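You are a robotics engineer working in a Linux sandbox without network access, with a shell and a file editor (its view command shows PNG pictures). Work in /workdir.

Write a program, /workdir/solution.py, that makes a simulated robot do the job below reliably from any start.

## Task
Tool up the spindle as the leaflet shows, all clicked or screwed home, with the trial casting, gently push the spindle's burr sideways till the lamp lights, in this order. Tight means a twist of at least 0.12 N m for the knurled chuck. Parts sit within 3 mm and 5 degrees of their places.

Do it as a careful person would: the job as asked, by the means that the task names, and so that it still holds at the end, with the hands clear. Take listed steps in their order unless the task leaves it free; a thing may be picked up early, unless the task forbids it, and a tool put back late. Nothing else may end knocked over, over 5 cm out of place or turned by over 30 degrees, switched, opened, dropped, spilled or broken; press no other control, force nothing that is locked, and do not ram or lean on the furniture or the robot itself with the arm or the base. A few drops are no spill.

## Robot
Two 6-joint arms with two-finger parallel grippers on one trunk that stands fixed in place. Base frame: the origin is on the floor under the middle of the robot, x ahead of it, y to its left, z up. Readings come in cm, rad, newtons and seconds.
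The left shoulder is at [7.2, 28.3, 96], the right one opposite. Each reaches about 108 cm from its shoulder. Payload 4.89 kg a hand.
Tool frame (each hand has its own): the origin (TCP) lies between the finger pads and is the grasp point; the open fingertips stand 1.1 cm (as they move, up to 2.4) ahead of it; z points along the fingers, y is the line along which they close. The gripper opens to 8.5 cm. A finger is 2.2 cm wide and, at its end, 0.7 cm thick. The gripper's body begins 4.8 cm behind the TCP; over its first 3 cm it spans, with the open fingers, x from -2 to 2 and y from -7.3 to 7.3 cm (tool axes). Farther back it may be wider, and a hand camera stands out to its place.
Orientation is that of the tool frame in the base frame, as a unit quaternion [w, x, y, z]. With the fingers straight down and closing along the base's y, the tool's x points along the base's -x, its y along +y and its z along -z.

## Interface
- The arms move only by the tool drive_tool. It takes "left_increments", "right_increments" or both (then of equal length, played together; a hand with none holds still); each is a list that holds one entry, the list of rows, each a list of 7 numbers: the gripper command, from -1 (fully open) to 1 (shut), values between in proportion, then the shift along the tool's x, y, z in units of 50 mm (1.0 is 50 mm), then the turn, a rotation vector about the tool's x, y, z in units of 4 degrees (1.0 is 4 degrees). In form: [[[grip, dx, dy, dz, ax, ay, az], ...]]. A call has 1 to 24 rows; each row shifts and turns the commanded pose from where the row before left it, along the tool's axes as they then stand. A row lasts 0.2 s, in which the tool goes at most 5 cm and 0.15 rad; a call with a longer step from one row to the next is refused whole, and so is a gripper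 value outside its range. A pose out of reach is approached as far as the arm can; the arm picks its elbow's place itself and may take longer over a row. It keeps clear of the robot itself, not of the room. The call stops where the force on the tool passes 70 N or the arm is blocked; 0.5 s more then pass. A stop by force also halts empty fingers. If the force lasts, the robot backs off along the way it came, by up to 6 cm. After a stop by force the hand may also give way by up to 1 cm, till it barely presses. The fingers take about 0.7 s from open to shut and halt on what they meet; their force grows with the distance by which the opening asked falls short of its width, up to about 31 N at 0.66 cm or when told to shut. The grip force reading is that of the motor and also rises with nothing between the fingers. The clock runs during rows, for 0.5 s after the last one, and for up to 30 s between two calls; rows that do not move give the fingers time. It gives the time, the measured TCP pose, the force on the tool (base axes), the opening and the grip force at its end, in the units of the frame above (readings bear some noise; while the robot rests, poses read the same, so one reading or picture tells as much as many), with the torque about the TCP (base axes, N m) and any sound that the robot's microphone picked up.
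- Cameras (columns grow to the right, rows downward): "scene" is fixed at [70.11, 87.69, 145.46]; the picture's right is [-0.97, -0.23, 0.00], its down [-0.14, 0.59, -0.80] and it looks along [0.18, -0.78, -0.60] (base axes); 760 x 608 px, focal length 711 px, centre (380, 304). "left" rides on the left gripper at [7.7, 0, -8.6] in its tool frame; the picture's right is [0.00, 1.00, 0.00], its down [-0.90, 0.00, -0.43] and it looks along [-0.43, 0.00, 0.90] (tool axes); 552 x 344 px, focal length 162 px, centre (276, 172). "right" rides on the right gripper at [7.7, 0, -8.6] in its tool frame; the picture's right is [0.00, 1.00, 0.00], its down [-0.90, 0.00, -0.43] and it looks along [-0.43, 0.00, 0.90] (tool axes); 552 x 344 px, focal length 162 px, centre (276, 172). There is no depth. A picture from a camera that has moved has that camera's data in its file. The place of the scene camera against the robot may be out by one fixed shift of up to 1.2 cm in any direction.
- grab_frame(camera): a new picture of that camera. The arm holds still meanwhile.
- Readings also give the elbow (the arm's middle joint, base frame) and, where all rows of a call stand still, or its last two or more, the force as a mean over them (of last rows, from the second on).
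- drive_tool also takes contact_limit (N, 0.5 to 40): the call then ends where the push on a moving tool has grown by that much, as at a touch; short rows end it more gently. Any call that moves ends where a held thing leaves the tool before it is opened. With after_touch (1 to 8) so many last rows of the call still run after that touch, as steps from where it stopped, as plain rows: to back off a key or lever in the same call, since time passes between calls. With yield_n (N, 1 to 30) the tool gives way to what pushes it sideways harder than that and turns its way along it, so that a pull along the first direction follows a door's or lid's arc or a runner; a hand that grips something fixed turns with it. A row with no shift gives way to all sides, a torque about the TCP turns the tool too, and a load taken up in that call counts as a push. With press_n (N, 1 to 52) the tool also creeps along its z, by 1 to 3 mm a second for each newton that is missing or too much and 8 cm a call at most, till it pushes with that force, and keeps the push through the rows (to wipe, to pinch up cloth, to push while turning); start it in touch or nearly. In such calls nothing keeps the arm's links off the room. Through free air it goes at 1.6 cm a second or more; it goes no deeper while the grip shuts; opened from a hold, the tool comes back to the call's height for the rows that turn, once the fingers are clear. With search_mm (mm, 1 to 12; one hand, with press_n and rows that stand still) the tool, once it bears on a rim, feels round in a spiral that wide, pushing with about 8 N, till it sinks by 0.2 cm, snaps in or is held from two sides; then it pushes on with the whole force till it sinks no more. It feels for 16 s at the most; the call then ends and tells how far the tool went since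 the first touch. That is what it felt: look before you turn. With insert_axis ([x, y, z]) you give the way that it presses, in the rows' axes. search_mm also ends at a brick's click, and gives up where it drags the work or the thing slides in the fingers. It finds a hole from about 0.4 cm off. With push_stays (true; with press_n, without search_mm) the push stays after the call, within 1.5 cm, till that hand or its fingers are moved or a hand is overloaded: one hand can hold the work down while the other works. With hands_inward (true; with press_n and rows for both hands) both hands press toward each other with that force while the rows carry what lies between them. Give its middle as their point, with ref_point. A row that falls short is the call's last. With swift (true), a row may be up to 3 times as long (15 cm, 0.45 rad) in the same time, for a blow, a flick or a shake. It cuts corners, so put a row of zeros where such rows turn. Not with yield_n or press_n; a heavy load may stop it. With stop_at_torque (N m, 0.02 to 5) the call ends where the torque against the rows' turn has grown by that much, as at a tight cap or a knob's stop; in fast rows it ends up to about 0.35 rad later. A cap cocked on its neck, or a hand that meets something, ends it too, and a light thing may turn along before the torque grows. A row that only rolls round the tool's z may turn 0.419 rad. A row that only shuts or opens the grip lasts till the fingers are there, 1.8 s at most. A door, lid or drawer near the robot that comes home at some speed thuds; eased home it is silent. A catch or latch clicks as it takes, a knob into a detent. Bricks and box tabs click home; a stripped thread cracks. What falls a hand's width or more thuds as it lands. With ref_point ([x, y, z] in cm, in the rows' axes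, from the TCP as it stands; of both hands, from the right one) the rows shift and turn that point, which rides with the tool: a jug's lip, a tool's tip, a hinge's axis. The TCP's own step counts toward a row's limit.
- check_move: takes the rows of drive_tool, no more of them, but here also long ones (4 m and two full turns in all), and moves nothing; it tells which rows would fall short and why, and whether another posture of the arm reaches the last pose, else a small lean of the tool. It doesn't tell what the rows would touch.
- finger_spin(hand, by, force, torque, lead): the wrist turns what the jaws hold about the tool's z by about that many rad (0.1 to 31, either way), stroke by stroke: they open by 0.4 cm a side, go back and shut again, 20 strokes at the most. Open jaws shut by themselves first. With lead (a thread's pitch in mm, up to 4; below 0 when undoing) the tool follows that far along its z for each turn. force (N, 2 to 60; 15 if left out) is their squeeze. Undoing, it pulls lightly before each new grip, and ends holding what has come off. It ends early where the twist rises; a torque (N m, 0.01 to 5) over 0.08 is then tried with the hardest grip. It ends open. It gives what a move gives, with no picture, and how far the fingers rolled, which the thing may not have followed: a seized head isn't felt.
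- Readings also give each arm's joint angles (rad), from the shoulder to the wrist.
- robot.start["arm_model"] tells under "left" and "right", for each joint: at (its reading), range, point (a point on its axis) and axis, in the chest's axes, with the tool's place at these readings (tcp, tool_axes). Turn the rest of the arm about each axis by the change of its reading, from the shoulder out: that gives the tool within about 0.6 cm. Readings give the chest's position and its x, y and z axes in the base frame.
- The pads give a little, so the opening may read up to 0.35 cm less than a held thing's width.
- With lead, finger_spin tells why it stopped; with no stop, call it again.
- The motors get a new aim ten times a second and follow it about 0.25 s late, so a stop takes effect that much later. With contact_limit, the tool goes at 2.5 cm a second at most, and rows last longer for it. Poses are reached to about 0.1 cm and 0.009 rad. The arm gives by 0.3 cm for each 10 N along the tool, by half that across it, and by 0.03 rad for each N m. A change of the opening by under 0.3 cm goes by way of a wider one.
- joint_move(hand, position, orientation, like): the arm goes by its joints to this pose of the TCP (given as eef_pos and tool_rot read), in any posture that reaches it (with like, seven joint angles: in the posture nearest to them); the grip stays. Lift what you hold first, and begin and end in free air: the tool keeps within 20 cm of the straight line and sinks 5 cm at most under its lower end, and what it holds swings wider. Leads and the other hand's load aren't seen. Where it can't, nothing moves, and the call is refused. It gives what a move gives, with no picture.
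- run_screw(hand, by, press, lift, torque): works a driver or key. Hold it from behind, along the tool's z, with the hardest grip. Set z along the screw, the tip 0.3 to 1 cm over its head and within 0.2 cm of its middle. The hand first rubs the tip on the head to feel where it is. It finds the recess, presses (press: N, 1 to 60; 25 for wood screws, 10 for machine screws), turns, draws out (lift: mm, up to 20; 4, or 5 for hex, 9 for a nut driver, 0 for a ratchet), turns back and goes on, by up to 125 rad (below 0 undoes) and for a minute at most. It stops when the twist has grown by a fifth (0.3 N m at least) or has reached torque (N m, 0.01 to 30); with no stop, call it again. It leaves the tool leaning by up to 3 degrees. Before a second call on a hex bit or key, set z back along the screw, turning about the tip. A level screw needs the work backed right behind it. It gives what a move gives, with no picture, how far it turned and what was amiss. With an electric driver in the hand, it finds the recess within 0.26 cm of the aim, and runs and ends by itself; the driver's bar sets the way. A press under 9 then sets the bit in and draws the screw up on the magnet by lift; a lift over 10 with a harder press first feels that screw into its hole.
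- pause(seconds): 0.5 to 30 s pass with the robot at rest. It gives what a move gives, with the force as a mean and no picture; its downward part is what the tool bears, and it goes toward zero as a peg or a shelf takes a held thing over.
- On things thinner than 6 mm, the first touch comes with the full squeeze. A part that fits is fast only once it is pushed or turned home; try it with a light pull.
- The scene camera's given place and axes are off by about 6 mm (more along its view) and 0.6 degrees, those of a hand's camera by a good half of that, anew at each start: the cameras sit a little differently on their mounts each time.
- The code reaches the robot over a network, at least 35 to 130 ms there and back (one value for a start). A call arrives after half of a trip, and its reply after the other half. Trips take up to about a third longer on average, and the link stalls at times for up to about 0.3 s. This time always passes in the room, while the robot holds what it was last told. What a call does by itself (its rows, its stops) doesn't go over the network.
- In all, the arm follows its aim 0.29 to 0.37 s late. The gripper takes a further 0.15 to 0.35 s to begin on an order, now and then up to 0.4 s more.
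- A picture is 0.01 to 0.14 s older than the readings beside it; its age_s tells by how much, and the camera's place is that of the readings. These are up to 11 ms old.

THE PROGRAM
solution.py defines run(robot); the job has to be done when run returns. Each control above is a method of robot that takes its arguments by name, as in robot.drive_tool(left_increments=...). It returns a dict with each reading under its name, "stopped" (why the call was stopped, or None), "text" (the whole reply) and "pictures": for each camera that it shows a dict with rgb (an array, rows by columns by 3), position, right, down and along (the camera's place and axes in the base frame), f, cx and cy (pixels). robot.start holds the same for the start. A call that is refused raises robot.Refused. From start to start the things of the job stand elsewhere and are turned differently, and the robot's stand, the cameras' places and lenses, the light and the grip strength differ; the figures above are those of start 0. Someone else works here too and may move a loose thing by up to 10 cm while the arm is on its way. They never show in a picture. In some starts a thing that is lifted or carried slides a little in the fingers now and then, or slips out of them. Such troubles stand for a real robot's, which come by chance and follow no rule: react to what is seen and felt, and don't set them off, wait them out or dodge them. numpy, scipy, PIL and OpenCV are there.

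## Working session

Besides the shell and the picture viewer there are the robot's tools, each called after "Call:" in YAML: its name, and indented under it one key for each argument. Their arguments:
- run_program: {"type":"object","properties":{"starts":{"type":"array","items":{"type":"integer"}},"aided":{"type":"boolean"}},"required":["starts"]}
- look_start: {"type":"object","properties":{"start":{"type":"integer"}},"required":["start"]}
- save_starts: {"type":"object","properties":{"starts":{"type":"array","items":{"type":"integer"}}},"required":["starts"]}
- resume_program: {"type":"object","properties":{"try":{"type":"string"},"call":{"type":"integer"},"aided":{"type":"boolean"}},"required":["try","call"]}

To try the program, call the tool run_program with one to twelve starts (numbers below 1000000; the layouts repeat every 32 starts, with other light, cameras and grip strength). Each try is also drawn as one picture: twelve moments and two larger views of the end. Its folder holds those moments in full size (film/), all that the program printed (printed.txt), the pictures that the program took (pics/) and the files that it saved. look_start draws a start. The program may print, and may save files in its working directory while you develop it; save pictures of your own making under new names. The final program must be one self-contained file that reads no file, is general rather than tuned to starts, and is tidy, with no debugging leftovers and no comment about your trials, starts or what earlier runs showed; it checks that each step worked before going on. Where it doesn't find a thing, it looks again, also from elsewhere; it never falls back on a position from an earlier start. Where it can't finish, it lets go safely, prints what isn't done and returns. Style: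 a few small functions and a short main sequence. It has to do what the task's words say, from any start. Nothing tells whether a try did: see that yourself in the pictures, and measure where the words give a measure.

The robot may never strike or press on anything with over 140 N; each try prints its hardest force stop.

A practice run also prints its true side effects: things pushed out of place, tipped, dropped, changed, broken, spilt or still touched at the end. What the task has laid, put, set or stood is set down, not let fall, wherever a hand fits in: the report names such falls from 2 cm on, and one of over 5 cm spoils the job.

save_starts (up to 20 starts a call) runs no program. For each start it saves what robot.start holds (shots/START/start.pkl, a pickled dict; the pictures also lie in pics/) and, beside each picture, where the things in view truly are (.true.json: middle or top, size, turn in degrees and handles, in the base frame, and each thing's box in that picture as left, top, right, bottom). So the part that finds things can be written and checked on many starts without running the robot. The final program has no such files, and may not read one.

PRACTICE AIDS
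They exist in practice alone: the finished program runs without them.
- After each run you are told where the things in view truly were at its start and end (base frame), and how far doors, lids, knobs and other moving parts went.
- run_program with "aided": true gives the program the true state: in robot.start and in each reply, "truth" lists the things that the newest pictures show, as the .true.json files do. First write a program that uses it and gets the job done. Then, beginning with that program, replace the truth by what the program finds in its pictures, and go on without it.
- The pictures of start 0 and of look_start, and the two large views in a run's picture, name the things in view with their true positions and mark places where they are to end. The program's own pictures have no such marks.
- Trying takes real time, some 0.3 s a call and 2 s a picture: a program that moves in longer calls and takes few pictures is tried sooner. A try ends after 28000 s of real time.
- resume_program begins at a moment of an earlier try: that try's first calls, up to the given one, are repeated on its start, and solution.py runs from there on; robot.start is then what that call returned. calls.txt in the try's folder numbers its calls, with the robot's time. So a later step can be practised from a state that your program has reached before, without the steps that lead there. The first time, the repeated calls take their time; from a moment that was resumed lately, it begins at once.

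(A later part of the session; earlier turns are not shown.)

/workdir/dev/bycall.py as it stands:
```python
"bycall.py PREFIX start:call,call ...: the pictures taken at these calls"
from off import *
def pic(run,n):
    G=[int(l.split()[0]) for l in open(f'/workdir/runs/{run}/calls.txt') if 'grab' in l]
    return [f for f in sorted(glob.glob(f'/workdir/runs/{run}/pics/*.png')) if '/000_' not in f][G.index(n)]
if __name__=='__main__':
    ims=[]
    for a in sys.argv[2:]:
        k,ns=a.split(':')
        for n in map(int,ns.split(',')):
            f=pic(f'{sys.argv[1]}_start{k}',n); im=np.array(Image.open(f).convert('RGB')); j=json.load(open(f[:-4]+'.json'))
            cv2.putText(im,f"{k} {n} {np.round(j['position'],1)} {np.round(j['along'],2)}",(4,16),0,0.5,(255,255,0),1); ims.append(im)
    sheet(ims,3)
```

View /workdir/dev/v_ends075.png

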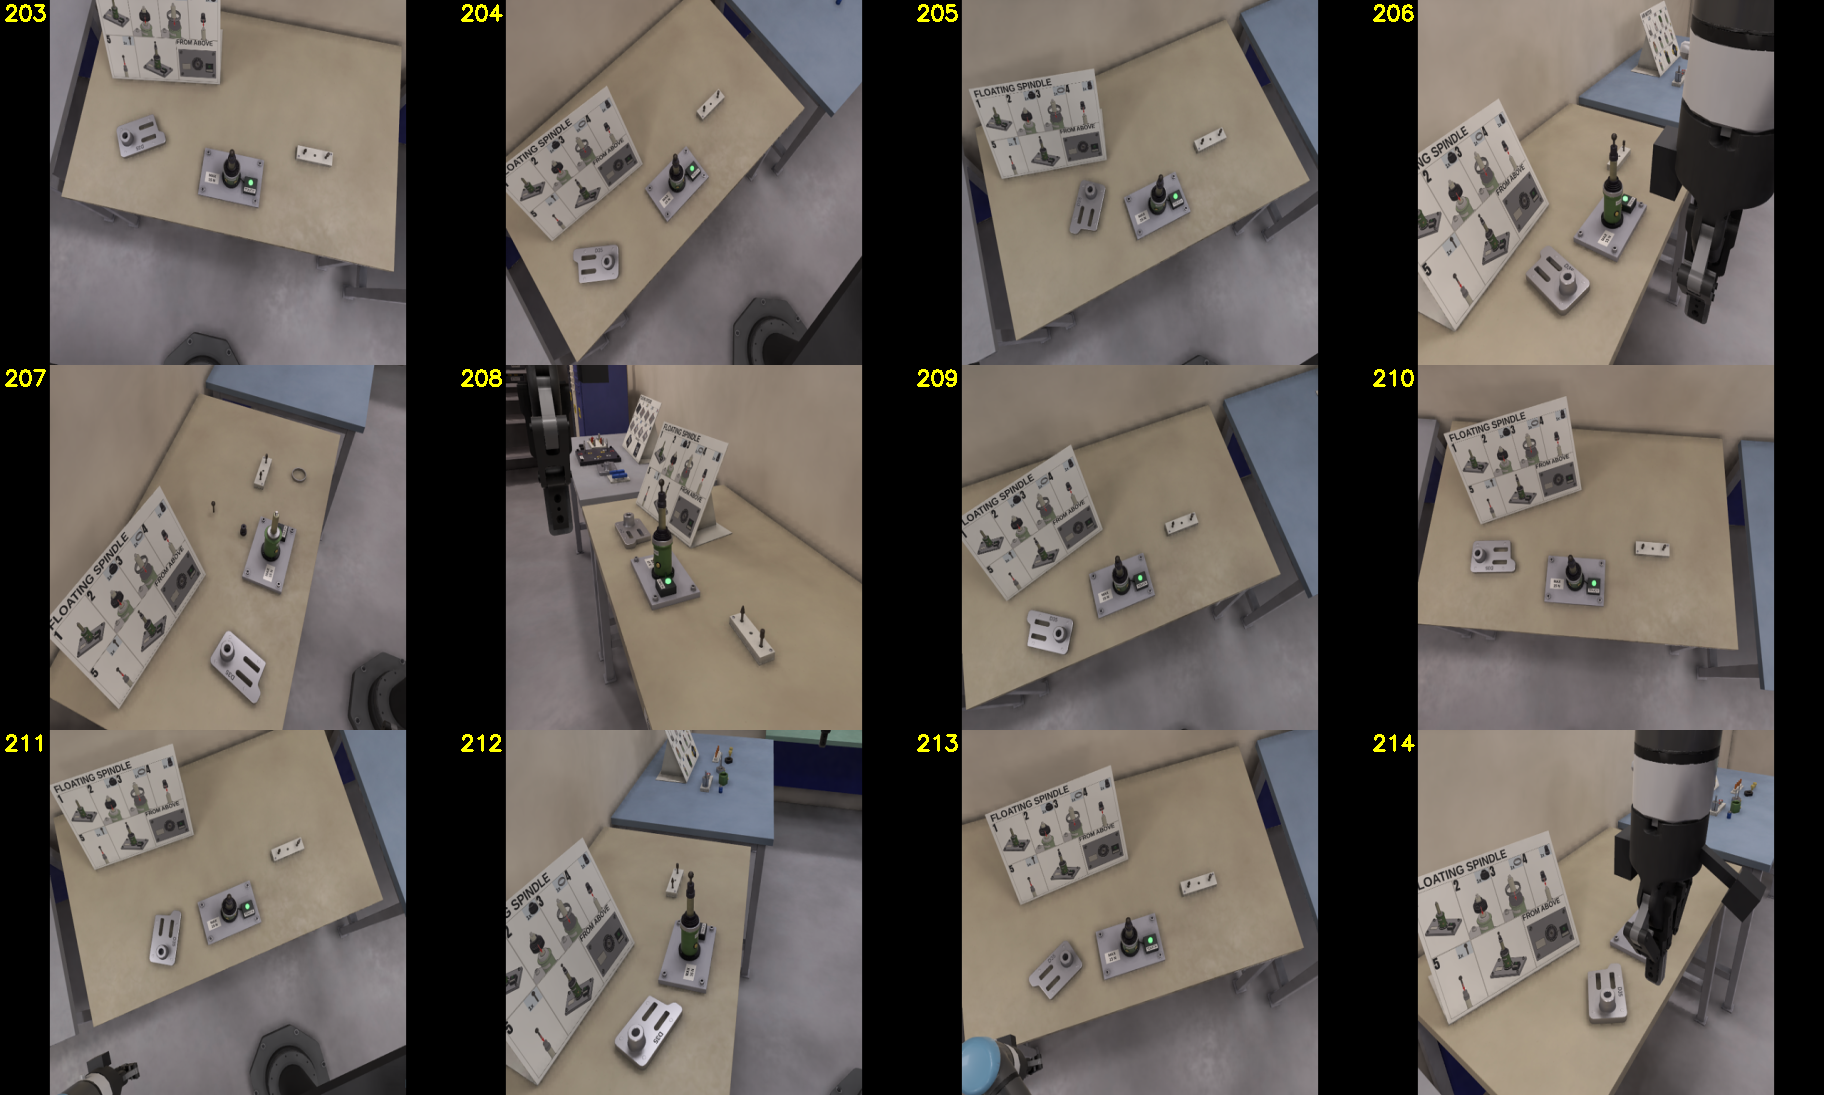

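```bash
cd /workdir/dev; a=$(grep grab ../runs/075_start212/calls.txt | tail -2 | head -1 | cut -d' ' -f1); b=$(grep grab ../runs/075_start214/calls.txt | tail -2 | head -1 | cut -d' ' -f1); python3 bycall.py 075 212:$a 214:$b 207:73,83,85 203:219,236,266,281
```

```text
(no output)
```

View /workdir/dev/v.png

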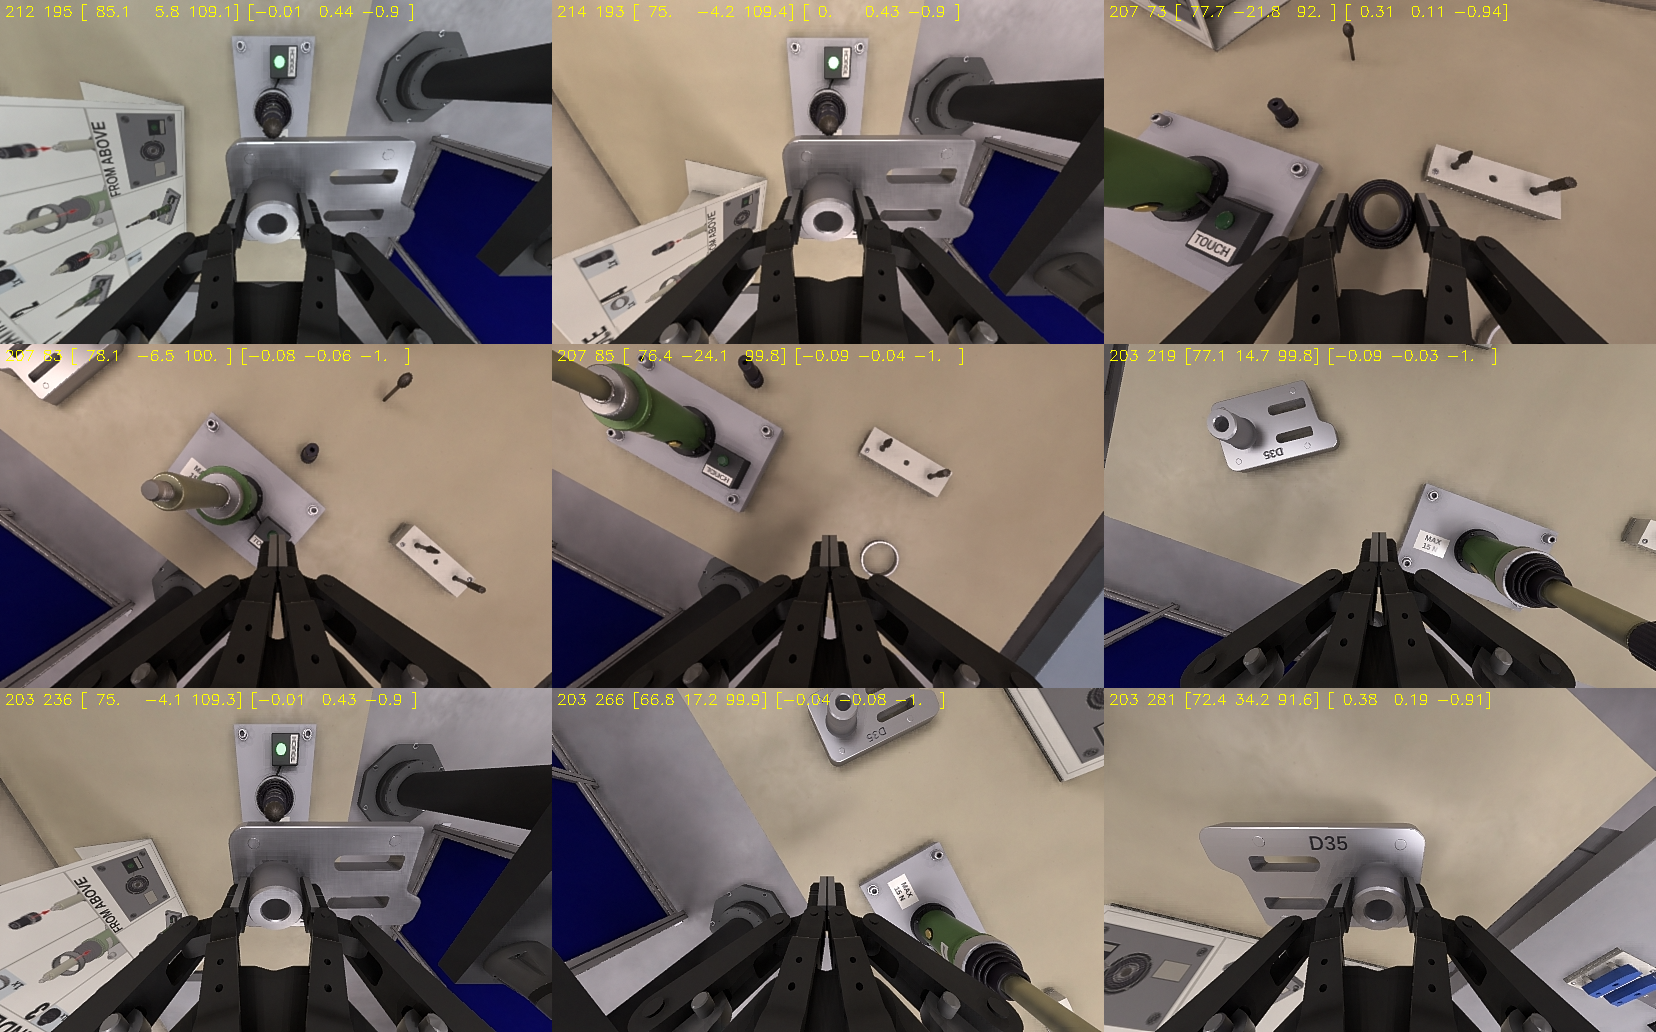

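```bash
cd /workdir; cmp solution.py dev/solution_075.py && echo "identical to the version last run"; python3 -m py_compile solution.py && echo compiles; grep -nE "^(import|from) |print\(|open\(|truth|pickle" solution.py; awk 'length>120' solution.py | wc -l
```

```text
identical to the version last run
compiles
8:from collections import namedtuple
9:from contextlib import suppress
10:from functools import cached_property
11:from itertools import cycle, product, takewhile
13:import cv2
14:import numpy as np
15:from scipy import ndimage
16:from scipy.optimize import least_squares
17:from scipy.spatial.transform import Rotation
1295:        print(f"Not done, because {trouble}: {', '.join(words for words, *_ in to_do)}.")
0
```

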